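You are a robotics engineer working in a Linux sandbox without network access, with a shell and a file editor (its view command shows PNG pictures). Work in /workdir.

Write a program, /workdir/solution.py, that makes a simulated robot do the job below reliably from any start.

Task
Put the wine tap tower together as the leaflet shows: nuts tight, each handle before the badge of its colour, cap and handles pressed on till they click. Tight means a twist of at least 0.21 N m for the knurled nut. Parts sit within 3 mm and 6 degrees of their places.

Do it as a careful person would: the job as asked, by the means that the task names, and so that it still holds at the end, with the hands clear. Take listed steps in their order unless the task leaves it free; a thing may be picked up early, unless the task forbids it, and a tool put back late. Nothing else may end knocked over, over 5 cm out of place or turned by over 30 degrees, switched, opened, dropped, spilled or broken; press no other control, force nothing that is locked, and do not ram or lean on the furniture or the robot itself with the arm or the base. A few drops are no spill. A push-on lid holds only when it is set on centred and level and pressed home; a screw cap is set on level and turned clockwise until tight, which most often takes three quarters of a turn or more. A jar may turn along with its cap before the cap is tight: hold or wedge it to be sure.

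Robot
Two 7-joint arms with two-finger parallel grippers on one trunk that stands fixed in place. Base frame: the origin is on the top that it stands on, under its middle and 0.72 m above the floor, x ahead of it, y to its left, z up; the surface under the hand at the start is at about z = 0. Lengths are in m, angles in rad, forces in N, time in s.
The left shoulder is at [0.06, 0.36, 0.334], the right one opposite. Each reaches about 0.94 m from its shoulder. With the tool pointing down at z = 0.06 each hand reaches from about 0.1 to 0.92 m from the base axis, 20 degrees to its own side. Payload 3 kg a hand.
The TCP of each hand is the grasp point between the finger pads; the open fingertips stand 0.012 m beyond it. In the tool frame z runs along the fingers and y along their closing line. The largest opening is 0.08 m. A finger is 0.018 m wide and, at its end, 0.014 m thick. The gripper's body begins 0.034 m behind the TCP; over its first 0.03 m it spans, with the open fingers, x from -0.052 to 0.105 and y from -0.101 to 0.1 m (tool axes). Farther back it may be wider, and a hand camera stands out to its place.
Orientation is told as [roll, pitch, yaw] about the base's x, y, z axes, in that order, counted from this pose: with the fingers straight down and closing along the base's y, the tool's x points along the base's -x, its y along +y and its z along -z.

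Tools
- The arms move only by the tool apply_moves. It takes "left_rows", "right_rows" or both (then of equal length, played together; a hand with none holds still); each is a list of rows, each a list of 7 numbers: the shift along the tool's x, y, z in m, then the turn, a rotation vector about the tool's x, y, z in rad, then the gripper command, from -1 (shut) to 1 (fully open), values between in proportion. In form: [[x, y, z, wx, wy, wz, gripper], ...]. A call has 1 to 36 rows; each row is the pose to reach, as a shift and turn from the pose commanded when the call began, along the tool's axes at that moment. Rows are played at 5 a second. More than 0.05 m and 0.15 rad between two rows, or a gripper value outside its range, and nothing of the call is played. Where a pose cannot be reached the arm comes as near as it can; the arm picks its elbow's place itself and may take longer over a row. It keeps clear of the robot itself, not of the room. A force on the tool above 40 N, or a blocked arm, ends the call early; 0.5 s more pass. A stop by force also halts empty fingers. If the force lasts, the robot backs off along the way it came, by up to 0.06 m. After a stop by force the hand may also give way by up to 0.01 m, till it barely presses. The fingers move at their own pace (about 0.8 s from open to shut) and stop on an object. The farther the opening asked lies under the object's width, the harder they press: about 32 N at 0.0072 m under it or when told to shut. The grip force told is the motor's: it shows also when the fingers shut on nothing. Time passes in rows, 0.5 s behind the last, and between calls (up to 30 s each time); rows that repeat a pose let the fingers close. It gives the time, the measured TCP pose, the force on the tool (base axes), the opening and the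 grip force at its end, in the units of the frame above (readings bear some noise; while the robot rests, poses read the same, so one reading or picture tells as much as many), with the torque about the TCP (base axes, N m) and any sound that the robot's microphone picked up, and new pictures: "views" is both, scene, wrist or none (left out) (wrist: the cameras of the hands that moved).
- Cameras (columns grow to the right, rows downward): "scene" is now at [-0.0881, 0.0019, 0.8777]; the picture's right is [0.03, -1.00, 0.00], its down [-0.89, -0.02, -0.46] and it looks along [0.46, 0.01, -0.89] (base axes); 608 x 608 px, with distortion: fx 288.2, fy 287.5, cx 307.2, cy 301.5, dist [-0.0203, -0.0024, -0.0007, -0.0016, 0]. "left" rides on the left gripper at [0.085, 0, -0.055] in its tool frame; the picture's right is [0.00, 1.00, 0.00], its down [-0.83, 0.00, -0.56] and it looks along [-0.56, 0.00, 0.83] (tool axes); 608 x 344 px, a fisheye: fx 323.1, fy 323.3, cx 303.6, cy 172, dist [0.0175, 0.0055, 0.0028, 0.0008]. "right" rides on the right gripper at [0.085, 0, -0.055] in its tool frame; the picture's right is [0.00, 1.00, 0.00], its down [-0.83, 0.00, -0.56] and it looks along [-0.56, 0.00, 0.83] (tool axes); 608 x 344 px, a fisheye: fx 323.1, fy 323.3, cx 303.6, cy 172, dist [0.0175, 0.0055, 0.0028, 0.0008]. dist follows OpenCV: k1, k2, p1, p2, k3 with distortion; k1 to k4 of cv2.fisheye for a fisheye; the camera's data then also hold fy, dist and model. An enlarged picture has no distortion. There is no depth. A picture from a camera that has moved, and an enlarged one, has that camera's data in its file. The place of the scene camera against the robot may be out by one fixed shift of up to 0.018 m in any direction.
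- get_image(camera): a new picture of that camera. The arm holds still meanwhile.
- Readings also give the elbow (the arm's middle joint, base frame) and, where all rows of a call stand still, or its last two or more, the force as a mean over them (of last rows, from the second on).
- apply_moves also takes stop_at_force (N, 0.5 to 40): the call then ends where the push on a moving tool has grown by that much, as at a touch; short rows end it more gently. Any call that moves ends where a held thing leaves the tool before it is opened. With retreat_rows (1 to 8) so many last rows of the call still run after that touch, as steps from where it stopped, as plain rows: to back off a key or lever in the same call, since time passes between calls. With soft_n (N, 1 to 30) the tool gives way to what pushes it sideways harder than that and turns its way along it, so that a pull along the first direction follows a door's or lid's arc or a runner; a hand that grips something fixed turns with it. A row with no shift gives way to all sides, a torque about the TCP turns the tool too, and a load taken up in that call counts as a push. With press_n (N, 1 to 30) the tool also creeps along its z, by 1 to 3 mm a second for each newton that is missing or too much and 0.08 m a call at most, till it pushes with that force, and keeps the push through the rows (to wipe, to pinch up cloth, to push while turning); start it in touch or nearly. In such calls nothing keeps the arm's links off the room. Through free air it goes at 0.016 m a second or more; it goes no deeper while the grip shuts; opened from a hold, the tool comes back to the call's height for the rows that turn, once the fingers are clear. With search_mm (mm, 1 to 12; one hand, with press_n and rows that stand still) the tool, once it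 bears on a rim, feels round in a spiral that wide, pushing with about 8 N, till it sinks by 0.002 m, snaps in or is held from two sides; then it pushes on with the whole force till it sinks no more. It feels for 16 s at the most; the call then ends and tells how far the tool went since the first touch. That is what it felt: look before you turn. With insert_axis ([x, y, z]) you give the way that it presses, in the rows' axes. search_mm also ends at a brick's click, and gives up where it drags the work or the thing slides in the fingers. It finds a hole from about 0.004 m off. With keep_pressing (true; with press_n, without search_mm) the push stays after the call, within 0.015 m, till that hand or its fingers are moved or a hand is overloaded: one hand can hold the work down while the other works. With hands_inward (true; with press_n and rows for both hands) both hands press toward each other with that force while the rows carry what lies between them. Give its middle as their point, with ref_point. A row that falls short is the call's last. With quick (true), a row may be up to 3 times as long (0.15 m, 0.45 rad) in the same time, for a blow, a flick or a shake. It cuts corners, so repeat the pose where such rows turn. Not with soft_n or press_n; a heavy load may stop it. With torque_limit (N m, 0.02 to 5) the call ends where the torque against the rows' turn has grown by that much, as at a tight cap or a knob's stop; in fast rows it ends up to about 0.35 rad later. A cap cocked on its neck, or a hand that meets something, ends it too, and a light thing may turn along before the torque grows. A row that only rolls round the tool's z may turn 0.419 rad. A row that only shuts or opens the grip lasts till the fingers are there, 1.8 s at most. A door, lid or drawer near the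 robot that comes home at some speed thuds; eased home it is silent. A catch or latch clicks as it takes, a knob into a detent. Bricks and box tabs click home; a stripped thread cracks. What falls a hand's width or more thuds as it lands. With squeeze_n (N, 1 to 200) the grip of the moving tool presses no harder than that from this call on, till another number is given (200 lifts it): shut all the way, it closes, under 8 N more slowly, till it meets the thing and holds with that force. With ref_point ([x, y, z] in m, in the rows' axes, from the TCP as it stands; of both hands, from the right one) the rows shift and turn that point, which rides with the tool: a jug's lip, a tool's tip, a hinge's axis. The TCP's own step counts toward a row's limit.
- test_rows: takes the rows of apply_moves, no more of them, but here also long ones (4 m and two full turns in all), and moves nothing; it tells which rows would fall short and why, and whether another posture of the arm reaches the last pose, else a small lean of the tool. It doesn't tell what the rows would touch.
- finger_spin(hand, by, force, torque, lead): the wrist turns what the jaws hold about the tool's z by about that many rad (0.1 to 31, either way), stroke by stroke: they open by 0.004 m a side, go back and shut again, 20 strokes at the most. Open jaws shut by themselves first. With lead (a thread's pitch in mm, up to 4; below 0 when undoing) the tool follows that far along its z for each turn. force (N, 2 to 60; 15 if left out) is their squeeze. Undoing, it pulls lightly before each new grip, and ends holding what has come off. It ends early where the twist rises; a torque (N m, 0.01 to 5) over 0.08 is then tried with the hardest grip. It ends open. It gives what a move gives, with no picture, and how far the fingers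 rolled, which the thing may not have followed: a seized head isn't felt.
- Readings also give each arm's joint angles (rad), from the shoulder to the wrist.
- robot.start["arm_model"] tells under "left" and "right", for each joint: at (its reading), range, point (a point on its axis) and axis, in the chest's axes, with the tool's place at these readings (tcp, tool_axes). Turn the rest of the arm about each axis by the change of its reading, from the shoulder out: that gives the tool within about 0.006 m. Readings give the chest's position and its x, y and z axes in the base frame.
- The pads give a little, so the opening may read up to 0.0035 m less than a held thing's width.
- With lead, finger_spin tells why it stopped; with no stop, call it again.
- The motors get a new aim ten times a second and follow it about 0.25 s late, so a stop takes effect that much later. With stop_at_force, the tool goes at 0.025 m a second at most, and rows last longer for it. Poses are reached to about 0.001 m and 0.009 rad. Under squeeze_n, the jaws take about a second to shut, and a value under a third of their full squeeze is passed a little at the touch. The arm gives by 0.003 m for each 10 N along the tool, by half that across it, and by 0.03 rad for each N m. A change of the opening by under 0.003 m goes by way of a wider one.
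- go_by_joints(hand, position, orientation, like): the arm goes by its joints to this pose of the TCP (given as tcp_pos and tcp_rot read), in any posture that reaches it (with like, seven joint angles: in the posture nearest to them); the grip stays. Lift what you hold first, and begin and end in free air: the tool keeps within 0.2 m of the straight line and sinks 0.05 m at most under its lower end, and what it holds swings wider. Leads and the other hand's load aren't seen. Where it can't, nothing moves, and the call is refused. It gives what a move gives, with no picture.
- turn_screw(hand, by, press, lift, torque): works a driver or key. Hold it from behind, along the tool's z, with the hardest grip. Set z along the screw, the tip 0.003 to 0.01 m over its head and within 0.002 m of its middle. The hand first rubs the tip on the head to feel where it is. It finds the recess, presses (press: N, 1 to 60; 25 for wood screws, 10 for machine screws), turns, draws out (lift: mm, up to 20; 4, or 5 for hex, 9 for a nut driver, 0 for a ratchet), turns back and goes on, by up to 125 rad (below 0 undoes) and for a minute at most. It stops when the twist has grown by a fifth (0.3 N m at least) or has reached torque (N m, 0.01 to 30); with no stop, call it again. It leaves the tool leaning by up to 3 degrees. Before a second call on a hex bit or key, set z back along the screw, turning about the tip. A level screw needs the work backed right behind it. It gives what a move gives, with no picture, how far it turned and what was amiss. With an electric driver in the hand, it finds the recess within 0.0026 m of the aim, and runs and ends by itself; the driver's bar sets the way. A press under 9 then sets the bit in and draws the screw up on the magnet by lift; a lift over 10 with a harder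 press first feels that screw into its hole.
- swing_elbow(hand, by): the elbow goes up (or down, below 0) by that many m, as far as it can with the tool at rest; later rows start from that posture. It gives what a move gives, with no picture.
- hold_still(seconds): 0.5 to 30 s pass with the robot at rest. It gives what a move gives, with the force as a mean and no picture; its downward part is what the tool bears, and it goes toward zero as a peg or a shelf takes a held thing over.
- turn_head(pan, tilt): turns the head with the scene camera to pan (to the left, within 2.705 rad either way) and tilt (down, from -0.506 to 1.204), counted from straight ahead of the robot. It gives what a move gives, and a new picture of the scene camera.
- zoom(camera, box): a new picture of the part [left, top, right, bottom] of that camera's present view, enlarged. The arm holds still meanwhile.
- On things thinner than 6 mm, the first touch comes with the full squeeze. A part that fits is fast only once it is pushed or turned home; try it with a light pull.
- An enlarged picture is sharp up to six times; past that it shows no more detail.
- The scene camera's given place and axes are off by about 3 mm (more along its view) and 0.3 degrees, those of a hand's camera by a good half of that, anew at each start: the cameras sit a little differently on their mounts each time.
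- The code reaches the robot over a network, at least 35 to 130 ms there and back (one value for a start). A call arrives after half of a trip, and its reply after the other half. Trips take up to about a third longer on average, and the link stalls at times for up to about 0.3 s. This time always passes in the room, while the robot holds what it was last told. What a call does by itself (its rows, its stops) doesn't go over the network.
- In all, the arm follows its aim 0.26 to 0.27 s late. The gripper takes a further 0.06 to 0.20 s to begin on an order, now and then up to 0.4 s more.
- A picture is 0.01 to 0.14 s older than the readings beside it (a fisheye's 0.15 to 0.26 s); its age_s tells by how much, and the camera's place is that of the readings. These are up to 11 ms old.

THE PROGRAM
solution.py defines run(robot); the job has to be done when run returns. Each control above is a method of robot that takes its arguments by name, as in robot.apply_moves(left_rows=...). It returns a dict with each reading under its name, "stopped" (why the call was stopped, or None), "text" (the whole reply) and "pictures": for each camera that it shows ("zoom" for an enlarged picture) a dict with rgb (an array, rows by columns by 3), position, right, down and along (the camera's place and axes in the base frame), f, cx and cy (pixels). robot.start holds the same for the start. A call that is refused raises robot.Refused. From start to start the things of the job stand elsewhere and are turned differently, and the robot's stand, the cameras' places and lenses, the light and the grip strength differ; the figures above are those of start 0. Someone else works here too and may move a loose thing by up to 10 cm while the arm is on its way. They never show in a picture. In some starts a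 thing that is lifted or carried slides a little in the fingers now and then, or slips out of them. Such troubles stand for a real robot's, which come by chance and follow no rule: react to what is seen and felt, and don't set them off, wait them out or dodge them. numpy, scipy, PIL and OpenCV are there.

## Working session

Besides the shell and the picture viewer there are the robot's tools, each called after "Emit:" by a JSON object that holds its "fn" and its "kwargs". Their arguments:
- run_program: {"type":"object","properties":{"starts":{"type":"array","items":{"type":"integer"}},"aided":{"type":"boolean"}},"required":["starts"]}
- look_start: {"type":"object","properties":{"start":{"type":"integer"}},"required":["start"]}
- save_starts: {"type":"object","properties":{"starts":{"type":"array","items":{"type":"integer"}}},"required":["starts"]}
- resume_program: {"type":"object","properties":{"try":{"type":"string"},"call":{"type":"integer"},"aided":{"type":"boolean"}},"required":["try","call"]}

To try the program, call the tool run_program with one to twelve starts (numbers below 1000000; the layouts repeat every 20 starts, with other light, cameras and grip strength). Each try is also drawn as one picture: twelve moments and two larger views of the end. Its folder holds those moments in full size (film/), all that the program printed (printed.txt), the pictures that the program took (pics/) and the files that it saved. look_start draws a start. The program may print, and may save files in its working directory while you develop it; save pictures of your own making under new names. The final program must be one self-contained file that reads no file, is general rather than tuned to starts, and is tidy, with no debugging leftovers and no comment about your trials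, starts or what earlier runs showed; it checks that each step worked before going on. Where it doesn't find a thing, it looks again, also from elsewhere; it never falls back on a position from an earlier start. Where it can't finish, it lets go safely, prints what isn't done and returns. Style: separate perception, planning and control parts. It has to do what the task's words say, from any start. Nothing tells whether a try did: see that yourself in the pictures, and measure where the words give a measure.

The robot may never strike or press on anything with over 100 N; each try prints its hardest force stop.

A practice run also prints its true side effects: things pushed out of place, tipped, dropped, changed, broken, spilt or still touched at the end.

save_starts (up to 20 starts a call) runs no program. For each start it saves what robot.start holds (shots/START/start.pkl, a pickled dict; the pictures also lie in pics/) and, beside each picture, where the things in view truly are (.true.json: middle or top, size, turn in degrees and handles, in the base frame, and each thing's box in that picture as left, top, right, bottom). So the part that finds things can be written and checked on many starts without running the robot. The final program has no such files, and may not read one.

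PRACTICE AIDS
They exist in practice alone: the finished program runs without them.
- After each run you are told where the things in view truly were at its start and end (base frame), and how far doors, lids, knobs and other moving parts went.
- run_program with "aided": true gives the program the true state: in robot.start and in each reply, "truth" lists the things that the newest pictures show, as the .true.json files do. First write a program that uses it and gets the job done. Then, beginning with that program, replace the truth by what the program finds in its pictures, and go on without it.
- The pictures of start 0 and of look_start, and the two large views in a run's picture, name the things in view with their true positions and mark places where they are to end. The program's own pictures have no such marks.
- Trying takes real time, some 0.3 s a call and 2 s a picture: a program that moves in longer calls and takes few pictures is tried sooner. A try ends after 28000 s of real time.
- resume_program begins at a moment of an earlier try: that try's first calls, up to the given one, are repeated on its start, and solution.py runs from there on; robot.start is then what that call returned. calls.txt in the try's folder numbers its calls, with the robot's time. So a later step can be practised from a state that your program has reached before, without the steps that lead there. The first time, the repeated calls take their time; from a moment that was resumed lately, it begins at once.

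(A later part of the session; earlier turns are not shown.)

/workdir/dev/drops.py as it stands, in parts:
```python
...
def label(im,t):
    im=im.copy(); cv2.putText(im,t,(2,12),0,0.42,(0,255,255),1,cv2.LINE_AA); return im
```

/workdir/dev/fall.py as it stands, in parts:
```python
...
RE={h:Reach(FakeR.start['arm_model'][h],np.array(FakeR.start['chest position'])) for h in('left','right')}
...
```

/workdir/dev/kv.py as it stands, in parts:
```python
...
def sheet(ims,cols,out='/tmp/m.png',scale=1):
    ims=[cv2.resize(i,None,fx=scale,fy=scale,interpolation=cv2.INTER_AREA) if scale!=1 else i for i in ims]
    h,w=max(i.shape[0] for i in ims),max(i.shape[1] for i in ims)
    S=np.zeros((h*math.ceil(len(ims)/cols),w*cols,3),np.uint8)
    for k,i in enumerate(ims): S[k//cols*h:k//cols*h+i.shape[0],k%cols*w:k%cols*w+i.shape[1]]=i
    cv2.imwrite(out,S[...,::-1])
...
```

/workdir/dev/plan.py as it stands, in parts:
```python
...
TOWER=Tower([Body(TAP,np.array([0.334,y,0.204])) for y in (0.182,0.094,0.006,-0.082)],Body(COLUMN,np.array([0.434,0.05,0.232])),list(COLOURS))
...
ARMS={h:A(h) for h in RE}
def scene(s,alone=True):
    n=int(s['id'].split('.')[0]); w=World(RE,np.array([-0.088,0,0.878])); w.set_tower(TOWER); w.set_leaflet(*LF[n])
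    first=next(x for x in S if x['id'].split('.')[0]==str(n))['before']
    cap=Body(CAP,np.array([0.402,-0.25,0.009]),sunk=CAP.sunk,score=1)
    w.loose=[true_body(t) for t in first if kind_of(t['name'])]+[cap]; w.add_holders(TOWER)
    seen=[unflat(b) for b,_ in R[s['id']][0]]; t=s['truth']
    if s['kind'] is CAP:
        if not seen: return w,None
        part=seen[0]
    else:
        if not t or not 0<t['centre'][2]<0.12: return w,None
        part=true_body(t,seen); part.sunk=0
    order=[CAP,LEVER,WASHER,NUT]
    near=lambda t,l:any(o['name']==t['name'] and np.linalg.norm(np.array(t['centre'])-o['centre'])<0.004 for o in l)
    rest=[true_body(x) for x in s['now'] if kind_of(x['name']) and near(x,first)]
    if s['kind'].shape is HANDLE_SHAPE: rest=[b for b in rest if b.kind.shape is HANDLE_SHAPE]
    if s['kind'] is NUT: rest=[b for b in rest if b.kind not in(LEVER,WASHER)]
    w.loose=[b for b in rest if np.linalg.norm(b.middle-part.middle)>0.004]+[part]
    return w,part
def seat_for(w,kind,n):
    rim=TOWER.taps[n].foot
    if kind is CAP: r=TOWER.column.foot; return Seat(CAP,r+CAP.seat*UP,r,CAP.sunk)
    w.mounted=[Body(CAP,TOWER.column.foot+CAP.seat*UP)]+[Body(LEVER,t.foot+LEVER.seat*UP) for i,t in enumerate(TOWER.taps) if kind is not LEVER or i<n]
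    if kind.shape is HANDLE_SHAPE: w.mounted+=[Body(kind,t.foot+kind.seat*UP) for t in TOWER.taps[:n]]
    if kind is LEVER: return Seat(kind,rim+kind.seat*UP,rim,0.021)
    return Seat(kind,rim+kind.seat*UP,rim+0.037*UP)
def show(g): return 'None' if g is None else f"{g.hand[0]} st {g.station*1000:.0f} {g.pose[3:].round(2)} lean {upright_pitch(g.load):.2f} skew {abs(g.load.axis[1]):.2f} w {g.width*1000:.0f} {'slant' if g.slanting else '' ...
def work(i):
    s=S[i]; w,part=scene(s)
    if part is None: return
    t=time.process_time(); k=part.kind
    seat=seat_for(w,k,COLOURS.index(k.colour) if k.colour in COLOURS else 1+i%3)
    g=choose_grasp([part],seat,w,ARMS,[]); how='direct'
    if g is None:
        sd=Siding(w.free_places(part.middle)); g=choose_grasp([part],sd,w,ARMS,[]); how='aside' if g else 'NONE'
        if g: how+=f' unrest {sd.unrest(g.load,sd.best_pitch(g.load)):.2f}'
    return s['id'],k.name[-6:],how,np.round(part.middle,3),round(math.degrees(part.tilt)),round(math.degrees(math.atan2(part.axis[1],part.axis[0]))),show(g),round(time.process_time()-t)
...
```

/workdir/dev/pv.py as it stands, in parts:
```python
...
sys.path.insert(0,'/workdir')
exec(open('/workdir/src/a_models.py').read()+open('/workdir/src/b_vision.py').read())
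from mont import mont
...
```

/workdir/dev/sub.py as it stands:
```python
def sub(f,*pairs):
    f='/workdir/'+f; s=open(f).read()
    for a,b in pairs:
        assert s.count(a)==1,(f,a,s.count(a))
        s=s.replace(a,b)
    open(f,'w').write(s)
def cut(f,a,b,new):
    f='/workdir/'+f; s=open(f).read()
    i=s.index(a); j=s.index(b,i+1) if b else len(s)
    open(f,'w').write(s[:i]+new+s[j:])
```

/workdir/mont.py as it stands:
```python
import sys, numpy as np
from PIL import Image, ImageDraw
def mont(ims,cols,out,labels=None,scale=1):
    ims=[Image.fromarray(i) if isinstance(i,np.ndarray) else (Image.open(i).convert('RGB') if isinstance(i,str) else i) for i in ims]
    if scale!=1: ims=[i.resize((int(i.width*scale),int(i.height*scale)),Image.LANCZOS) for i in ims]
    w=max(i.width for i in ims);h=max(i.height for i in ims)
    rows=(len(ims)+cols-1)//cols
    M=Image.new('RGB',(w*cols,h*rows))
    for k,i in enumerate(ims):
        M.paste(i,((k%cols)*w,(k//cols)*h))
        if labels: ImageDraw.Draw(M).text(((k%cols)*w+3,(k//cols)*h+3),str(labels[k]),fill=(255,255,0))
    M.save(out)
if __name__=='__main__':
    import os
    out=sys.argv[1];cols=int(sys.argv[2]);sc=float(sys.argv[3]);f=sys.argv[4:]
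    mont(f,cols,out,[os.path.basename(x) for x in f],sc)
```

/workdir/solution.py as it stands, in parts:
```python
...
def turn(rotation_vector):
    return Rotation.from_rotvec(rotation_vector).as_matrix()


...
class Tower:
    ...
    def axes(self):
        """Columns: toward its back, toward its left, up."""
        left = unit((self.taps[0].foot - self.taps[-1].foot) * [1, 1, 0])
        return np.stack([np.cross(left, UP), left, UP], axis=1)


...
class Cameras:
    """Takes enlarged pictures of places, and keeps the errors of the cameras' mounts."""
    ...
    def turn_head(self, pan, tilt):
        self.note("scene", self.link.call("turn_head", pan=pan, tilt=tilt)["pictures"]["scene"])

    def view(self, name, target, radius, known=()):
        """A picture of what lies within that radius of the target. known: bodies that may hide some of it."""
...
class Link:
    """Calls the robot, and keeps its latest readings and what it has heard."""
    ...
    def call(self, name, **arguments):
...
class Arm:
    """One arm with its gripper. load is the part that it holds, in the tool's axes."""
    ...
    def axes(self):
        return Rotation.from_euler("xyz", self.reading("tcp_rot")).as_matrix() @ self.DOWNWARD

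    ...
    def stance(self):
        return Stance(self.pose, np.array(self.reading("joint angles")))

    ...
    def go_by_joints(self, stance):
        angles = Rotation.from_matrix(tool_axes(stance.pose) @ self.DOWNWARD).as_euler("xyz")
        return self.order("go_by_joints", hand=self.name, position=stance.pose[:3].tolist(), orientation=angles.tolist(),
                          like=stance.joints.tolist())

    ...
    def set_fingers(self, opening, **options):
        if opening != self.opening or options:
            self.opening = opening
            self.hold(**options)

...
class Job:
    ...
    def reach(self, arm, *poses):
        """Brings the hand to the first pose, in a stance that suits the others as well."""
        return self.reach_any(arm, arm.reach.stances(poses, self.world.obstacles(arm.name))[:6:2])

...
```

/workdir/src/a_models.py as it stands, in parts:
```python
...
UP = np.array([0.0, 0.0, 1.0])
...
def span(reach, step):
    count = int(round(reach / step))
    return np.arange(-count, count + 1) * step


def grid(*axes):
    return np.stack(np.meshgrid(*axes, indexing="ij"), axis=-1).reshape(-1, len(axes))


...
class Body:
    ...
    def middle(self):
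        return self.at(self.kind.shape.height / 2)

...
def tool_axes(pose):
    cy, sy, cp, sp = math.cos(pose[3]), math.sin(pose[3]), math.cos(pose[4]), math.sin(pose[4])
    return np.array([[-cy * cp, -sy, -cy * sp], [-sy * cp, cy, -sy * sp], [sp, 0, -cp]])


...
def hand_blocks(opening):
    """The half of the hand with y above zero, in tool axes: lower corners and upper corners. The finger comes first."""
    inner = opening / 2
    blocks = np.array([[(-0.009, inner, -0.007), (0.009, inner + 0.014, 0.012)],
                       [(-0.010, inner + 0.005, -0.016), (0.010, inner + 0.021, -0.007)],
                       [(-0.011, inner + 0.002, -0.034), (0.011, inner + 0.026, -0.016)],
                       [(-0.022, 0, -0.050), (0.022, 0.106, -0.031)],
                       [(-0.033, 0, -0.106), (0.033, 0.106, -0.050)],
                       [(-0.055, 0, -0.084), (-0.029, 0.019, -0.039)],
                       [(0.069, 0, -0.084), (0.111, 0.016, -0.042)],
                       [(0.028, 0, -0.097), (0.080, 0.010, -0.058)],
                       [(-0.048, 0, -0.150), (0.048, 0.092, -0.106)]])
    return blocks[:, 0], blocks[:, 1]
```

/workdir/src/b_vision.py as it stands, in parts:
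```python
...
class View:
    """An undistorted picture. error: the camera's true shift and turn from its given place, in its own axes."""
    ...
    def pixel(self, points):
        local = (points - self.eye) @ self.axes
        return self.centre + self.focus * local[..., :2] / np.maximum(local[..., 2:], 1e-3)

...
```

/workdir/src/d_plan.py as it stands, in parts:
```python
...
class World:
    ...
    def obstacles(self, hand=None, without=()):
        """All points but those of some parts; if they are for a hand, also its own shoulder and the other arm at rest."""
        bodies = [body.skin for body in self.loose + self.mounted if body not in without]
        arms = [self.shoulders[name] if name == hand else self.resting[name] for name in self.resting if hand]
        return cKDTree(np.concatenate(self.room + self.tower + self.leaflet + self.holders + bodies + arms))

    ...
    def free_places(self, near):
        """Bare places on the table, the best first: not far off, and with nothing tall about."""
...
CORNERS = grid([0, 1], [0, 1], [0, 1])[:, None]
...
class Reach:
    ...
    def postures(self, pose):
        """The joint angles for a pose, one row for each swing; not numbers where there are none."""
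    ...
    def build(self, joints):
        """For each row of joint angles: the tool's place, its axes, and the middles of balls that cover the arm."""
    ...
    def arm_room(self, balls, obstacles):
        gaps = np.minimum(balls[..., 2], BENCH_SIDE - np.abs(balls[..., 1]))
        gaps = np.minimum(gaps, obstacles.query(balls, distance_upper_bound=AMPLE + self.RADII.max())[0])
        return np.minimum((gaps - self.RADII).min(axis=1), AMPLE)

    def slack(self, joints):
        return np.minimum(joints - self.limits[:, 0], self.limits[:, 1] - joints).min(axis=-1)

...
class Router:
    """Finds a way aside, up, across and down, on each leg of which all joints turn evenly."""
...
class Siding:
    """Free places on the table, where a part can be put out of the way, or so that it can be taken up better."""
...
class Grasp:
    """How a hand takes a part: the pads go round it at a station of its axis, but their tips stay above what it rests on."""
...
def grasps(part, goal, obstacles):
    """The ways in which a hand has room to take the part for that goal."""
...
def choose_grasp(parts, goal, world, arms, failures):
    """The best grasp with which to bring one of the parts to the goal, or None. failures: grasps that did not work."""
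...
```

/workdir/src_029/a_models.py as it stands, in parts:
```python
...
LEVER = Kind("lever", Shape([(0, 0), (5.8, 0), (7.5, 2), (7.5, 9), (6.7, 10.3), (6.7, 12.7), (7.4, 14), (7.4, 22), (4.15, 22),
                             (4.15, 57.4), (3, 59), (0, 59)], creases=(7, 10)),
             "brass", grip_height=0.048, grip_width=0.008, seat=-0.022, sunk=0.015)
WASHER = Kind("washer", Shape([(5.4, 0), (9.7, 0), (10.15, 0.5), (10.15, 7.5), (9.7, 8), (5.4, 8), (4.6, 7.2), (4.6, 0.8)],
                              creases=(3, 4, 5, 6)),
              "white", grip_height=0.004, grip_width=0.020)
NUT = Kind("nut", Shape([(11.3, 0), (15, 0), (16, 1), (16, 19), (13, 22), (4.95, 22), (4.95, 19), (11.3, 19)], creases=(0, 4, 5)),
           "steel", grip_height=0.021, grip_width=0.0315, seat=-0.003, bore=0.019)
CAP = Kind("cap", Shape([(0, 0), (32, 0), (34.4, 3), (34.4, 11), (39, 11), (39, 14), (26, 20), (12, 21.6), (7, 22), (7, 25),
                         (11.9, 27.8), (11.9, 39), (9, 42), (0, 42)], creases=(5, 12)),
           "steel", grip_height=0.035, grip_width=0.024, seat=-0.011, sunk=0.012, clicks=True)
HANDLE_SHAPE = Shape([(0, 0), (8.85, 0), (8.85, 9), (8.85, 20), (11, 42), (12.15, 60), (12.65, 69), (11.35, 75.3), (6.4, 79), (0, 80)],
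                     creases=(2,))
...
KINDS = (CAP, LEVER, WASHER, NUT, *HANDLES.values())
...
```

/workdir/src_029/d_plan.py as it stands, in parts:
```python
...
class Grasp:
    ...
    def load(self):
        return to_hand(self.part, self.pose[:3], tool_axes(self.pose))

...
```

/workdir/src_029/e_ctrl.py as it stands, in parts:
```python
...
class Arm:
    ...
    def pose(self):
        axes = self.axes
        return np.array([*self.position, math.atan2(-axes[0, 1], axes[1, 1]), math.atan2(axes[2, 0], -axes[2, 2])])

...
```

```bash
cd /workdir && python3 - <<'EOF'
exec(open('dev/sub.py').read())
sub('dev/plan.py',("    if s['kind'] is NUT: rest=[b for b in rest if b.kind not in(LEVER,WASHER)]\n",
"    gone={CAP:(),LEVER:(LEVER,),WASHER:(LEVER,WASHER),NUT:(LEVER,WASHER,NUT)}.get(s['kind'],KINDS)\n    rest=[b for b in rest if b.kind not in gone]\n"),
("    if s['kind'].shape is HANDLE_SHAPE: rest=[b for b in rest if b.kind.shape is HANDLE_SHAPE]\n",""),
("else 1+i%3)","else 3)"),
("for t in TOWER.taps[:n]]","for i,t in enumerate(TOWER.taps) if i!=n]"))
EOF
cat > dev/why.py <<'EOF'
import sys; ids=sys.argv[1:]; sys.argv=['x','lib']
exec(open('/workdir/dev/plan.py').read())
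print(RE['left'].limits.round(2).tolist())
for s in S:
    if s['id'] in ids:
        w,part=scene(s); sd=Siding(w.free_places(part.middle)); ob=w.obstacles(without=[part])
        G=list(grasps(part,sd,ob)); print(s['id'],part.kind.name,part.middle.round(3),len(G),'yaws',sorted({round(float(g.pose[3]),1) for g in G}),'pitch',sorted({round(float(g.pose[4]),2) for g in G}))
        for h,r in RE.items():
            o=w.obstacles(h); a=b=c=0; best=-1
            for g in G:
                P=np.array([r.postures(p) for p in (g.above,g.pose)]); sl=r.slack(P).min(0)
                a+=np.isfinite(sl).any(); ok=sl>0.04; b+=ok.any()
                if ok.any():
                    rm=np.min([r.arm_room(r.build(j)[2],o) for j in P[:,ok]],0).max(); c+=rm>0.005; best=max(best,rm)
            print('   ',h,'ik',a,'limits',b,'room',c,round(best,3))
EOF
export OMP_NUM_THREADS=1 OPENBLAS_NUM_THREADS=1; python3 dev/why.py 0.2 6.2 2.8 5.5 1.2 10.2 7.2 2.2 1.8 7.4 6.9 0.9 0.7 1.9 6.7 11.9 4.4 9.1 9.4 10.8 12.4 1.3 3.3 5.6 7.3 10.3
```

```text
[[-2.86, 2.86], [-1.73, 1.73], [-2.86, 2.86], [0.1, 3.04], [-2.86, 2.86], [-0.58, 3.12], [-3.65, 2.08]]
0.2 washer [0.348 0.119 0.017] 0 yaws [] pitch []
    left ik 0 limits 0 room 0 -1
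    right ik 0 limits 0 room 0 -1
0.7 red handle [ 0.342 -0.183  0.019] 116 yaws [-2.0, -1.9, -1.8, -1.6, -1.5, -1.4, -1.2, -1.1, -1.0, -0.7, -0.6, 1.1, 1.2, 1.4, 1.5, 1.6, 1.8, 1.9] pitch [-0.45, -0.35, -0.25, -0.15, -0.05, 0.05, 0.15, 0.25, 0.35, 0.45, 0.55, 0.65, 0.75, 0.85]
    left ik 116 limits 116 room 85 0.04
    right ik 116 limits 98 room 90 0.04
0.9 yellow handle [ 0.356 -0.028  0.053] 0 yaws [] pitch []
    left ik 0 limits 0 room 0 -1
    right ik 0 limits 0 room 0 -1
1.2 washer [0.359 0.251 0.004] 0 yaws [] pitch []
    left ik 0 limits 0 room 0 -1
    right ik 0 limits 0 room 0 -1
1.3 nut [ 0.266 -0.153  0.016] 0 yaws [] pitch []
    left ik 0 limits 0 room 0 -1
    right ik 0 limits 0 room 0 -1
1.8 washer [0.317 0.309 0.012] 5 yaws [0.0] pitch [-0.3, -0.2, -0.1, 0.0, 0.1]
    left ik 5 limits 2 room 0 -0.015
    right ik 5 limits 5 room 5 0.015
1.9 green handle [ 0.369 -0.152  0.015] 4 yaws [-1.6, -1.5, 1.5] pitch [-0.25, 0.45, 0.55]
    left ik 4 limits 4 room 3 0.04
    right ik 4 limits 4 room 4 0.04
2.2 washer [0.305 0.373 0.018] 275 yaws [-3.1, -2.9, -2.8, -2.7, -2.5, -2.4, -2.3, -0.7, -0.6, -0.4, -0.3, -0.2, -0.0, 0.1, 0.2, 0.3, 0.5, 0.6, 0.7, 0.9, 2.4, 2.6, 2.7, 2.8, 3.0, 3.1] pitch [-0.45, -0.35, -0.25, -0.15, -0.05, 0.05, 0.15, 0.25, 0.35, 0.45, 0.55, 0.65, 0.75, 0.85]
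    left ik 275 limits 114 room 96 0.04
    right ik 212 limits 212 room 162 0.04
2.8 washer [0.295 0.071 0.022] 0 yaws [] pitch []
    left ik 0 limits 0 room 0 -1
    right ik 0 limits 0 room 0 -1
3.3 nut [ 0.304 -0.225  0.023] 9 yaws [-3.0, -2.9, 3.1] pitch [0.45, 0.55, 0.65, 0.75, 0.85]
    left ik 9 limits 9 room 2 0.01
    right ik 9 limits 0 room 0 -1
4.4 lever [0.381 0.388 0.007] 0 yaws [] pitch []
    left ik 0 limits 0 room 0 -1
    right ik 0 limits 0 room 0 -1
5.5 washer [0.301 0.158 0.022] 0 yaws [] pitch []
    left ik 0 limits 0 room 0 -1
    right ik 0 limits 0 room 0 -1
5.6 nut [ 0.298 -0.35   0.019] 20 yaws [-3.0, -2.8, -2.6, -2.4, 3.0] pitch [0.3, 0.4, 0.5, 0.6, 0.7, 0.8]
    left ik 19 limits 19 room 3 0.022
    right ik 20 limits 0 room 0 -1
6.2 washer [0.35  0.057 0.017] 0 yaws [] pitch []
    left ik 0 limits 0 room 0 -1
    right ik 0 limits 0 room 0 -1
6.7 green handle [ 0.389 -0.131  0.011] 12 yaws [-1.8, -1.6, -1.5, -1.4, -1.2, 1.5, 1.6] pitch [-0.25, 0.25, 0.45, 0.55]
    left ik 12 limits 12 room 9 0.034
    right ik 12 limits 12 room 12 0.04
6.9 yellow handle [ 0.313 -0.019  0.024] 0 yaws [] pitch []
    left ik 0 limits 0 room 0 -1
    right ik 0 limits 0 room 0 -1
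7.2 washer [0.271 0.368 0.012] 131 yaws [-2.2, -2.0, -1.8, -1.6, -1.4, -1.2, -1.0, 1.0, 1.2, 1.4, 1.6, 1.8, 2.0] pitch [-0.4, -0.3, -0.2, -0.1, 0.0, 0.1, 0.2, 0.3, 0.4, 0.5, 0.6, 0.7, 0.8]
    left ik 131 limits 16 room 11 0.04
    right ik 91 limits 91 room 70 0.036
7.3 nut [ 0.235 -0.263  0.019] 39 yaws [-3.0, -2.8, -2.6, -2.4, -2.2, -0.4, -0.2, 0.0, 0.2, 0.4, 0.6, 2.6, 3.0] pitch [-0.3, -0.2, -0.1, 0.0, 0.1, 0.2, 0.3, 0.4]
    left ik 39 limits 39 room 29 0.04
    right ik 39 limits 0 room 0 -1
7.4 lever [0.338 0.125 0.02 ] 0 yaws [] pitch []
    left ik 0 limits 0 room 0 -1
    right ik 0 limits 0 room 0 -1
9.1 lever [0.368 0.237 0.017] 0 yaws [] pitch []
    left ik 0 limits 0 room 0 -1
    right ik 0 limits 0 room 0 -1
9.4 lever [0.359 0.263 0.018] 20 yaws [-1.3, -1.1, -1.0, 1.9, 2.0, 2.1, 2.3] pitch [-0.45, -0.35, -0.25, -0.15, 0.35, 0.45, 0.55, 0.65]
    left ik 20 limits 5 room 0 -0.004
    right ik 20 limits 20 room 17 0.04
10.2 washer [0.331 0.243 0.004] 0 yaws [] pitch []
    left ik 0 limits 0 room 0 -1
    right ik 0 limits 0 room 0 -1
10.3 nut [ 0.303 -0.277  0.023] 13 yaws [-3.1, -3.0, -2.9, 3.0] pitch [0.35, 0.45, 0.55, 0.65, 0.75, 0.85]
    left ik 13 limits 13 room 3 0.035
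    right ik 13 limits 0 room 0 -1
10.8 lever [0.381 0.211 0.007] 0 yaws [] pitch []
    left ik 0 limits 0 room 0 -1
    right ik 0 limits 0 room 0 -1
11.9 yellow handle [ 0.336 -0.147  0.011] 11 yaws [-1.7, -1.6, -1.4, 1.6] pitch [-0.35, -0.25, -0.15, 0.45, 0.55, 0.65, 0.75]
    left ik 11 limits 11 room 9 0.04
    right ik 11 limits 10 room 5 0.04
12.4 lever [0.42  0.272 0.026] 0 yaws [] pitch []
    left ik 0 limits 0 room 0 -1
    right ik 0 limits 0 room 0 -1
```

```bash
cd /workdir && cat > dev/why2.py <<'EOF'
import sys; ids=sys.argv[1:]; sys.argv=['x','lib']
exec(open('/workdir/dev/plan.py').read())
_r=Router.route; _g=goal_stances; C={}
def route(self,a,b):
    r=_r(self,a,b); k=('laden' if self.load else 'empty',bool(r),round(float(self.ends[0][1]),2),round(float(self.ends[1][1]),2)); C[k]=C.get(k,0)+1; return r
Router.route=route
def goal_stances(*a):
    r=_g(*a); k=('goal',len(r)>0); C[k]=C.get(k,0)+1; return r
for s in S:
    if s['id'] in ids:
        w,part=scene(s); sd=Siding(w.free_places(part.middle)); C.clear()
        g=choose_grasp([part],sd,w,ARMS,[]); print(s['id'],show(g),np.round(sd.places,2)[:,:2].tolist(),C)
EOF
export OMP_NUM_THREADS=1 OPENBLAS_NUM_THREADS=1; python3 dev/why2.py 0.7 1.9 2.2 6.7 7.2 7.3 11.9 9.4 1.8 3.3 5.6 10.3
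```

```text
0.7 r st 65 [-1.12  0.55] lean 2.07 skew 0.00 w 25 slant c 1.7 [[0.54, -0.28], [0.34, -0.46], [0.52, -0.4], [0.16, -0.16]] {('goal', True): 1, ('laden', True, 0.01, 0.04): 1, ('empty', True, 0.04, 0.01): 1}
1.8 r st 4 [0. 0.] lean 0.00 skew 0.00 w 20  c 2.0 [[0.14, 0.16], [0.56, -0.26], [0.6, 0.02], [0.54, -0.38]] {('goal', True): 1, ('laden', True, 0.01, 0.04): 1, ('empty', True, 0.04, 0.01): 1}
1.9 r st 48 [-1.47  0.55] lean 2.24 skew 0.70 w 55 slant c 3.1 [[0.54, -0.28], [0.52, -0.4], [0.36, -0.46], [0.16, -0.16]] {('goal', True): 1, ('laden', True, 0.01, 0.02): 1, ('empty', True, 0.04, 0.01): 1}
2.2 l st 4 [ 2.84 -0.45] lean 1.12 skew 0.38 w 21  c 2.8 [[0.14, 0.16], [0.56, -0.26], [0.6, 0.04], [0.54, -0.38]] {('goal', True): 1, ('laden', True, 0.03, 0.01): 1, ('empty', True, 0.04, 0.02): 1}
3.3 None [[0.54, -0.28], [0.46, -0.46], [0.16, -0.16], [0.58, -0.4]] {('goal', True): 2, ('laden', False, 0.0, 0.04): 2, ('laden', False, 0.01, 0.04): 2}
5.6 None [[0.46, -0.46], [0.54, -0.34], [0.24, -0.46], [0.58, -0.22]] {('goal', True): 3, ('laden', False, 0.0, 0.04): 4, ('laden', False, 0.0, 0.03): 2}
6.7 r st 65 [ 1.5  -0.25] lean 1.26 skew 0.50 w 37  c 2.6 [[0.54, -0.28], [0.52, -0.4], [0.38, -0.46], [0.16, -0.16]] {('goal', True): 1, ('laden', True, 0.01, 0.04): 1, ('empty', True, 0.04, 0.01): 1}
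7.2 l st 4 [1.2 0.7] lean 0.70 skew 0.00 w 20  c 1.1 [[0.14, 0.16], [0.56, -0.26], [0.6, 0.04], [0.54, -0.38]] {('goal', True): 1, ('laden', True, 0.02, 0.01): 1, ('empty', True, 0.04, 0.03): 1}
7.3 l st 21 [0.  0.2] lean 0.20 skew 0.00 w 32  c 1.4 [[0.46, -0.46], [0.54, -0.28], [0.16, -0.16], [0.24, -0.46]] {('goal', True): 1, ('laden', True, 0.02, 0.04): 1, ('empty', True, 0.04, 0.02): 1}
9.4 r st 48 [2.02 0.35] lean -0.68 skew 0.75 w 49 slant c 3.3 [[0.56, -0.26], [0.14, 0.16], [0.6, 0.1], [0.54, -0.38]] {('goal', True): 1, ('laden', True, 0.0, 0.01): 1, ('empty', True, 0.04, 0.0): 1}
10.3 None [[0.54, -0.28], [0.46, -0.46], [0.58, -0.4], [0.16, -0.16]] {('goal', True): 3, ('laden', False, 0.0, 0.02): 2, ('laden', False, 0.01, 0.02): 1, ('laden', False, 0.01, 0.0): 1}
11.9 l st 30 [-1.58  0.55] lean 2.06 skew 0.38 w 35 slant c 2.9 [[0.54, -0.28], [0.34, -0.46], [0.52, -0.4], [0.16, -0.16]] {('goal', True): 1, ('laden', True, 0.01, 0.04): 1, ('empty', True, 0.04, 0.01): 1}
```

```bash
cd /workdir && cat > dev/e19.py <<'EOF'

import pickle as _pickle
def run(robot):
    link=Link(robot); arms={n:Arm(link,n) for n in('left','right')}; cams=Cameras(link,arms)
    cams.turn_head(0.0,0.5); out=[]
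    for n,a in arms.items(): a.go_by_joints(a.reach.rest)
    for n,a in arms.items():
        s=math.copysign(1,a.reach.shoulder[1]); a.set_fingers(0.03)
        eye=np.array(cams.lenses['scene'][1])
        for rot in ([-s*1.5708,0,0],[0,-0.5,0],[0,-0.5,0,1.5708],[0,-0.5,0,-1.5708]):
            R=Rotation.from_euler('xyz',rot[:3]).as_matrix()@Arm.DOWNWARD
            if len(rot)>3: R=R@turn([0,0,rot[3]])
            p=np.array([0.55,0.05*s,0.50])
            try: link.call('go_by_joints',hand=n,position=p.tolist(),orientation=Rotation.from_matrix(R@Arm.DOWNWARD).as_euler('xyz').tolist())
            except Trouble as t: print(t); continue
            v=cams.view('scene',a.position-0.09*a.axes[:,2],0.17)
            out.append((n,v.rgb,v.focus,v.centre,v.eye,v.axes,a.position,a.axes,a.width,a.stance.joints))
        a.go_by_joints(a.reach.rest)
    _pickle.dump(out,open('hand.pkl','wb'))
EOF
cat src/[a-e]_*.py dev/e19.py > solution.py
```

```text
(no output)
```

Emit:
{"fn": "run_program", "kwargs": {"starts": [1], "aided": true}}

```text
start 1: the program ran to its end; ended at 40 s after 23 calls; force stops 0; side effects: none; picture: runs/032_start1/film.png
truly, at the start (base frame, m): brass lever middle [0.344, 0.448, 0.038], turned -90.0 degrees; nylon washer middle [0.284, 0.447, 0.012], turned -85.0 degrees; brass lever middle [0.344, 0.396, 0.038], turned -90.0 degrees; nylon washer middle [0.301, 0.337, 0.012], turned -108.0 degrees; brass lever middle [0.344, 0.344, 0.038], turned -90.0 degrees; nylon washer middle [0.306, 0.297, 0.012], turned -76.0 degrees; brass lever middle [0.344, 0.292, 0.038], turned -90.0 degrees; nylon washer middle [0.264, 0.292, 0.02], turned -90.0 degrees; knurled nut middle [0.233, -0.186, 0.019], turned -89.0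 degrees; green handle middle [0.324, -0.296, 0.048], turned -90.0 degrees; knurled nut middle [0.262, -0.241, 0.019], turned -92.0 degrees; yellow handle middle [0.324, -0.192, 0.048], turned -90.0 degrees; knurled nut middle [0.249, -0.296, 0.019], turned -85.0 degrees; pink handle middle [0.324, -0.348, 0.048], turned -90.0 degrees; knurled nut middle [0.259, -0.352, 0.019], turned -64.0 degrees; red handle middle [0.324, -0.244, 0.048], turned -90.0 degrees
truly, at the end (base frame, m): brass lever middle [0.344, 0.448, 0.038], turned -90.0 degrees; nylon washer middle [0.284, 0.447, 0.012], turned -85.0 degrees; brass lever middle [0.344, 0.396, 0.038], turned -90.0 degrees; nylon washer middle [0.301, 0.337, 0.012], turned -108.0 degrees; brass lever middle [0.344, 0.344, 0.038], turned -90.0 degrees; nylon washer middle [0.306, 0.297, 0.012], turned -76.0 degrees; brass lever middle [0.344, 0.292, 0.038], turned -90.0 degrees; nylon washer middle [0.264, 0.292, 0.02], turned -90.0 degrees; knurled nut middle [0.233, -0.186, 0.019], turned -89.0 degrees; green handle middle [0.324, -0.296, 0.048], turned -90.0 degrees; knurled nut middle [0.262, -0.241, 0.019], turned -92.0 degrees; yellow handle middle [0.324, -0.192, 0.048], turned -90.0 degrees; knurled nut middle [0.249, -0.296, 0.019], turned -85.0 degrees; pink handle middle [0.324, -0.348, 0.048], turned -90.0 degrees; knurled nut middle [0.259, -0.352, 0.019], turned -64.0 degrees; red handle middle [0.324, -0.244, 0.048], turned -90.0 degrees
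```

```bash
cd /workdir && cat > dev/hd.py <<'EOF'
exec(open('/workdir/dev/kv.py').read())
ims=[]
for n,rgb,f,c,eye,axes,p,ax,w,q in pickle.load(open('/workdir/runs/032_start1/hand.pkl','rb')):
    v=View(dict(rgb=rgb,f=f,cx=c[0],cy=c[1],position=eye+np.array(pickle.load(open('/workdir/dev/hs.pkl','rb'))[1]),right=axes[:,0],down=axes[:,1],along=axes[:,2]),np.zeros(6),[])
    im=rgb.copy(); lo,hi=hand_blocks(w)
    for k,(a,b) in enumerate(zip(lo,hi)):
        for m in (1,-1):
            pts=v.pixel(p+((a+CORNERS[:,0]*(b-a))*[1,m,1])@ax.T).astype(np.float32)
            cv2.polylines(im,[cv2.convexHull(pts).astype(np.int32)],True,(255,0,0) if k<8 else (0,255,0) if m>0 else (0,160,255),1)
    ims.append(label(im,n) if 0 else im); print(n,((v.eye-p)@ax).round(2),q.round(1))
sheet(ims,4,scale=.7)
EOF
python3 dev/hd.py
```

```text
left [ 0.6  -0.43  0.05] [ 0.4 -0.1 -0.1  2.2  1.7  1.3 -0.5]
left [ 0.32 -0.05 -0.67] [-0.8 -0.6  1.1  2.   0.4  1.   0.3]
left [-0.05 -0.32 -0.67] [ 0.3 -0.2  0.3  2.  -0.3  0.9 -0.8]
left [ 0.05  0.32 -0.67] [-1.  -1.   1.1  1.9  0.9  1.2  1.6]
right [0.6  0.43 0.05] [ 0.3 -0.1 -0.1  2.2  1.7  1.3 -0.5]
right [ 0.32  0.05 -0.67] [-0.8 -0.6  1.1  2.   0.4  1.   0.3]
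right [ 0.05 -0.32 -0.67] [-1.  -1.   1.1  1.9  0.9  1.2  1.6]
right [-0.06  0.32 -0.67] [ 0.8 -0.2 -0.1  2.  -0.4  1.  -0.8]
```

View /tmp/m.png

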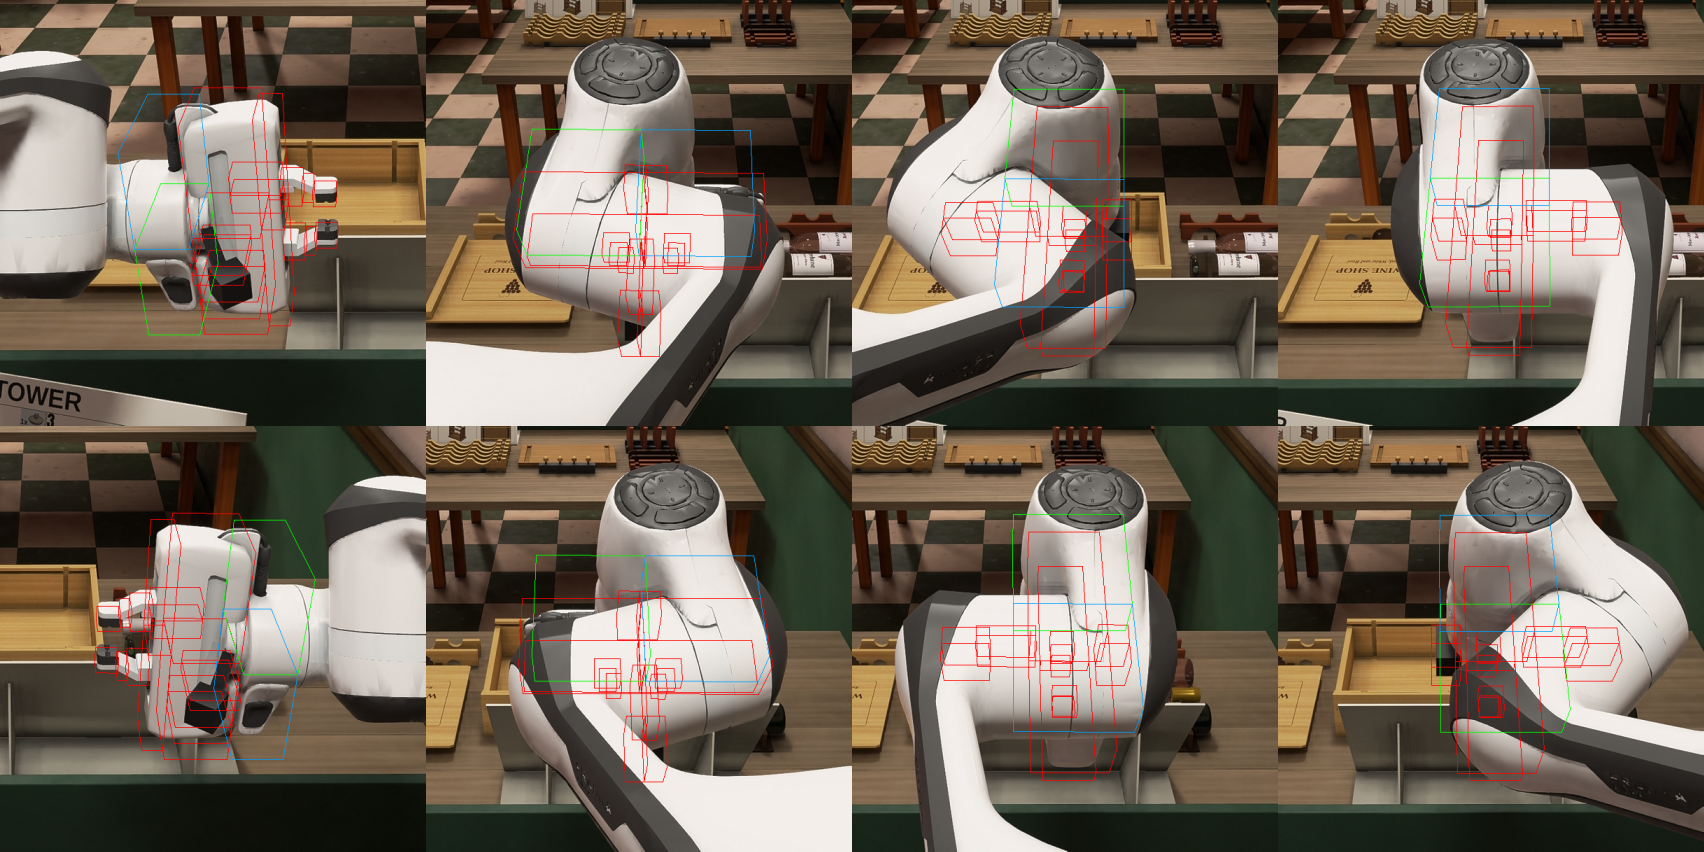

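```bash
cd /workdir && python3 - <<'EOF'
exec(open('dev/sub.py').read())
sub('src/a_models.py',('''                       [(-0.048, 0, -0.150), (0.048, 0.092, -0.106)]])
''','''                       [(-0.046, 0, -0.150), (0.046, 0.032, -0.106)],
                       [(-0.035, 0, -0.150), (0.035, 0.058, -0.106)],
                       [(-0.026, 0, -0.138), (0.026, 0.092, -0.106)]])
'''))
EOF
cat > dev/why3.py <<'EOF'
import sys; ids=sys.argv[1:]; sys.argv=['x','lib']
exec(open('/workdir/dev/plan.py').read())
def rooms(pos,ax,op,ob):
    lo,hi=hand_blocks(op); l=(ob.data-pos)@ax; l=l[np.linalg.norm(l,axis=1)<0.2]; l[:,1]=abs(l[:,1])
    d=np.maximum(lo[:,None]-l,l-hi[:,None]); sd=np.linalg.norm(np.maximum(d,0),axis=2)+np.minimum(d[...,[0,2]].max(2),0)*(d[...,1]<0)*0+np.minimum(np.maximum(d[...,[0,2]].max(2),(l-hi[:,None])[...,1] if 0 else d[...,1]+(lo[:,1]==0)[:,None]*0),0)
    c=lo+CORNERS*(hi-lo); c=pos+np.concatenate([c,c*[1,-1,1]])@ax.T
    return np.minimum(sd.min(1),c[...,2].min(0)+0.003)
for s in S:
    if s['id'] in ids:
        w,part=scene(s); ob=w.obstacles(without=[part]); ob=cKDTree(ob.data[np.linalg.norm(ob.data-part.middle,axis=1)<0.23]); print(s['id'],part.kind.name,part.middle.round(3),part.axis.round(1))
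        for up,roll in((0,0),(0.004,0),(0.002,1)):
            best=[]
            for st,yaw,p,r in grid(part.kind.grips,span(3.1,0.15),np.arange(-.5,1.11,.1),[-.25,.25] if roll else [0]):
                g=Grasp(part,st,yaw,p,False)
                if not g.fits: continue
                q=rooms(g.pose[:3]+(up+abs(r)*0.008)*UP,tool_axes(g.pose)@turn([r,0,0]),g.opening,ob); best.append((q.min(),st,yaw,p,r,q.argmin()))
            best.sort(reverse=True); print('    ',up,roll,sum(b[0]>0.0008 for b in best),[(round(b[0]*1000,1).item(),*np.round(b[1:5],2).tolist(),int(b[5])) for b in best[:3]])
EOF
export OMP_NUM_THREADS=1 OPENBLAS_NUM_THREADS=1; (python3 dev/why3.py 0.2 6.2 2.8 5.5 1.2 10.2 7.4 > /tmp/a.txt &  python3 dev/why3.py 6.9 0.9 4.4 9.1 10.8 12.4 1.3 3.7 > /tmp/b.txt; wait; cat /tmp/a.txt /tmp/b.txt)
```

```text
0.2 washer [0.348 0.119 0.017] [ 0. -0.  1.]
     0 0 0 [(-1.6, 0.0, -3.15, 0.9, 0.0, 6), (-1.6, 0.0, 3.15, 0.9, 0.0, 6), (-2.0, 0.0, 3.0, 0.9, 0.0, 6)]
     0.004 0 0 [(-1.6, 0.0, 1.5, 1.0, 0.0, 6), (-1.8, 0.0, 1.65, 1.0, 0.0, 6), (-2.2, 0.0, -3.0, 0.9, 0.0, 6)]
     0.002 1 2 [(2.5, 0.0, -3.0, 0.9, -0.25, 5), (1.1, 0.0, -2.85, 0.9, -0.25, 8), (-1.4, 0.0, -2.85, 1.0, -0.25, 5)]
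1.2 washer [0.359 0.251 0.004] [0. 0. 1.]
     0 0 0 [(0.8, 0.0, 1.95, 0.4, 0.0, 3), (0.1, 0.0, 1.95, 0.5, 0.0, 0), (-0.3, 0.0, -1.05, -0.1, 0.0, 0)]
     0.004 0 4 [(1.2, 0.0, 1.95, 0.4, 0.0, 0), (0.9, 0.0, -1.2, -0.3, 0.0, 3), (0.9, 0.0, 1.95, 0.3, 0.0, 3)]
     0.002 1 23 [(2.1, 0.0, 1.65, 0.5, 0.25, 5), (2.0, 0.0, 1.8, 0.4, 0.25, 0), (2.0, 0.0, 1.5, 0.4, 0.25, 0)]
2.8 washer [0.295 0.071 0.022] [0.5 0.9 0. ]
     0 0 2 [(2.0, 0.0, -3.15, 0.5, 0.0, 6), (1.2, 0.0, 3.15, 0.5, 0.0, 6), (0.4, 0.0, 3.0, 0.5, 0.0, 4)]
     0.004 0 0 [(-0.0, 0.0, 2.85, 0.7, 0.0, 6), (-1.0, 0.0, -3.15, 0.5, 0.0, 6), (-1.0, 0.0, -3.15, 0.9, 0.0, 6)]
     0.002 1 35 [(5.7, 0.0, 3.0, 0.8, 0.25, 0), (4.8, 0.0, 2.7, 0.7, 0.25, 0), (4.8, 0.0, -3.15, 0.7, 0.25, 0)]
5.5 washer [0.301 0.158 0.022] [ 0.6 -0.8  0. ]
     0 0 5 [(3.6, 0.0, 3.15, 0.5, 0.0, 8), (3.2, 0.0, -3.15, 0.5, 0.0, 8), (3.0, 0.0, 2.85, 0.6, 0.0, 7)]
     0.004 0 5 [(2.1, 0.0, 2.85, 0.6, 0.0, 6), (1.9, 0.0, -3.15, 0.5, 0.0, 6), (1.8, 0.0, 3.15, 0.5, 0.0, 6)]
     0.002 1 39 [(4.8, 0.0, 3.15, 0.7, 0.25, 0), (4.5, 0.0, -3.15, 0.7, 0.25, 0), (4.3, 0.0, -3.0, 0.7, 0.25, 0)]
6.2 washer [0.35  0.057 0.017] [0. 0. 1.]
     0 0 0 [(0.5, 0.0, -3.0, 0.9, 0.0, 5), (0.3, 0.0, 3.15, 0.9, 0.0, 8), (-0.0, 0.0, -3.15, 0.9, 0.0, 8)]
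     0.004 0 2 [(1.3, 0.0, 3.15, 0.9, 0.0, 8), (0.9, 0.0, -3.15, 0.9, 0.0, 8), (-0.7, 0.0, 1.8, 0.9, 0.0, 7)]
     0.002 1 0 [(-0.1, 0.0, 1.65, 0.9, 0.25, 7), (-0.6, 0.0, 3.0, 0.9, 0.25, 8), (-0.8, 0.0, 2.85, 0.9, 0.25, 4)]
7.4 lever [0.338 0.125 0.02 ] [0. 1. 0.]
     0 0 3 [(1.9, 0.05, 1.5, 0.8, 0.0, 10), (1.6, 0.05, 1.5, 0.9, 0.0, 5), (1.6, 0.05, 1.65, 0.9, 0.0, 5)]
     0.004 0 1 [(0.9, 0.04, 1.5, 0.9, 0.0, 6), (-0.2, 0.05, 1.8, 0.9, 0.0, 7), (-0.3, 0.04, 1.35, 0.9, 0.0, 9)]
     0.002 1 5 [(2.0, 0.05, 1.65, 0.9, -0.25, 5), (1.8, 0.05, 1.8, 0.9, -0.25, 7), (1.2, 0.05, 2.1, 0.9, -0.25, 7)]
10.2 washer [0.331 0.243 0.004] [0. 0. 1.]
     0 0 0 [(-2.8, 0.0, -1.2, -0.2, 0.0, 0), (-3.0, 0.0, 1.8, 0.3, 0.0, 3), (-3.0, 0.0, 1.8, 0.5, 0.0, 3)]
     0.004 0 0 [(-0.6, 0.0, 3.0, 0.8, 0.0, 0), (-0.7, 0.0, 3.0, 0.7, 0.0, 0), (-1.2, 0.0, -0.15, 0.6, 0.0, 1)]
     0.002 1 7 [(1.5, 0.0, 1.5, 0.1, 0.25, 0), (1.5, 0.0, -1.65, -0.1, -0.25, 0), (1.5, 0.0, 1.5, -0.0, 0.25, 0)]
0.9 yellow handle [ 0.356 -0.028  0.053] [0. 0. 1.]
     0 0 0 [(-3.8, 0.05, -3.15, 1.1, 0.0, 4), (-3.9, 0.05, 3.15, 1.1, 0.0, 4), (-4.9, 0.05, -1.5, 1.1, 0.0, 7)]
     0.004 0 0 [(-5.8, 0.05, -1.5, 1.1, 0.0, 9), (-7.4, 0.05, -3.15, 1.1, 0.0, 4), (-7.4, 0.05, 3.15, 1.1, 0.0, 4)]
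     0.002 1 0 [(-5.5, 0.05, -1.5, 1.1, -0.25, 4), (-6.1, 0.05, -1.35, 1.1, -0.25, 10), (-7.4, 0.05, -3.15, 1.1, 0.25, 4)]
1.3 nut [ 0.266 -0.153  0.016] [ 0. -1.  0.]
     0 0 7 [(3.8, 0.0, -1.5, -0.0, 0.0, 0), (3.5, 0.0, 1.65, -0.0, 0.0, 0), (1.3, 0.01, -1.35, -0.1, 0.0, 10)]
     0.004 0 9 [(5.0, 0.01, 1.8, -0.0, 0.0, 0), (5.0, 0.01, -1.35, -0.0, 0.0, 0), (3.8, 0.0, -1.5, -0.0, 0.0, 0)]
     0.002 1 19 [(4.0, 0.01, 1.5, 0.1, 0.25, 0), (4.0, 0.01, -1.65, -0.1, -0.25, 0), (4.0, 0.0, -1.5, -0.0, -0.25, 0)]
3.7 red handle [ 0.432 -0.018  0.011] [ 0.9 -0.4  0.1]
     0 0 2 [(2.4, 0.06, -0.45, 0.5, 0.0, 0), (1.9, 0.06, 2.7, -0.5, 0.0, 6), (0.2, 0.06, -0.3, 0.5, 0.0, 0)]
     0.004 0 4 [(2.2, 0.06, 2.7, -0.5, 0.0, 10), (1.6, 0.06, -0.45, 0.5, 0.0, 10), (1.4, 0.06, -0.3, 0.5, 0.0, 4)]
     0.002 1 0 [(0.7, 0.06, 2.7, -0.5, -0.25, 0), (0.4, 0.06, -0.15, 0.6, -0.25, 6), (0.3, 0.06, -0.15, 0.5, -0.25, 4)]
4.4 lever [0.381 0.388 0.007] [-0.1  1.   0. ]
     0 0 0 [(-1.8, 0.01, -0.3, 0.8, 0.0, 0), (-2.3, 0.01, -0.45, 0.7, 0.0, 0), (-2.4, 0.01, -0.6, 0.8, 0.0, 0)]
     0.004 0 0 [(0.2, 0.01, 2.7, -0.1, 0.0, 0), (0.0, 0.01, -0.45, 0.1, 0.0, 0), (-0.0, 0.01, -0.3, -0.2, 0.0, 0)]
     0.002 1 0 [(0.2, 0.01, -0.45, 0.7, 0.25, 0), (-0.4, 0.01, -0.3, 0.8, 0.25, 0), (-0.8, 0.04, -0.45, 0.8, 0.25, 0)]
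6.9 yellow handle [ 0.313 -0.019  0.024] [-0.1  1.   0.1]
     0 0 0 [(-2.9, 0.03, -1.35, 0.9, 0.0, 6), (-2.9, 0.03, -1.95, 0.9, 0.0, 8), (-3.5, 0.03, -1.5, 0.9, 0.0, 6)]
     0.004 0 0 [(-1.6, 0.03, -1.2, 1.0, 0.0, 5), (-1.8, 0.03, -1.05, 1.0, 0.0, 5), (-2.1, 0.03, -1.35, 1.0, 0.0, 5)]
     0.002 1 0 [(-1.1, 0.03, -1.65, 0.9, 0.25, 6), (-1.3, 0.03, -0.75, 0.9, -0.25, 10), (-1.6, 0.03, -0.9, 0.9, -0.25, 7)]
9.1 lever [0.368 0.237 0.017] [ 0.4 -0.8  0.4]
     0 0 0 [(-0.8, 0.05, 2.7, 0.8, 0.0, 0), (-0.8, 0.05, 2.55, 0.9, 0.0, 5), (-0.8, 0.05, 2.55, 0.8, 0.0, 5)]
     0.004 0 3 [(1.7, 0.04, 2.7, 0.9, 0.0, 5), (1.5, 0.04, 2.7, 0.8, 0.0, 0), (1.2, 0.05, 2.7, 0.9, 0.0, 5)]
     0.002 1 8 [(1.9, 0.01, 1.8, 0.5, 0.25, 3), (1.5, 0.01, -1.05, -0.3, -0.25, 0), (1.5, 0.01, -1.2, -0.3, -0.25, 3)]
10.8 lever [0.381 0.211 0.007] [-0.1 -1.   0. ]
     0 0 0 [(-4.7, 0.04, -1.5, 0.7, 0.0, 5), (-5.0, 0.01, 0.6, -0.3, 0.0, 9), (-5.1, 0.01, -2.55, 0.3, 0.0, 9)]
     0.004 0 0 [(-5.1, 0.01, 2.55, 0.7, 0.0, 5), (-5.2, 0.04, -2.4, 0.9, 0.0, 8), (-5.5, 0.04, 2.4, 0.8, 0.0, 3)]
     0.002 1 0 [(-3.6, 0.04, 2.1, 0.7, 0.25, 0), (-3.6, 0.04, 2.1, 0.8, 0.25, 3), (-3.8, 0.04, 2.25, 0.8, 0.25, 0)]
12.4 lever [0.42  0.272 0.026] [0.6 0.2 0.8]
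     0 0 6 [(3.5, 0.01, 0.15, -0.4, 0.0, 0), (1.6, 0.01, 0.0, -0.3, 0.0, 0), (1.3, 0.01, -3.0, 0.5, 0.0, 5)]
     0.004 0 9 [(4.2, 0.01, 0.15, -0.4, 0.0, 0), (3.6, 0.01, -2.85, 0.6, 0.0, 9), (2.1, 0.01, -2.7, 0.6, 0.0, 9)]
     0.002 1 12 [(2.2, 0.05, 3.0, 1.0, 0.25, 5), (1.5, 0.01, 3.15, 0.5, 0.25, 0), (1.5, 0.01, -3.15, 0.5, 0.25, 0)]
```

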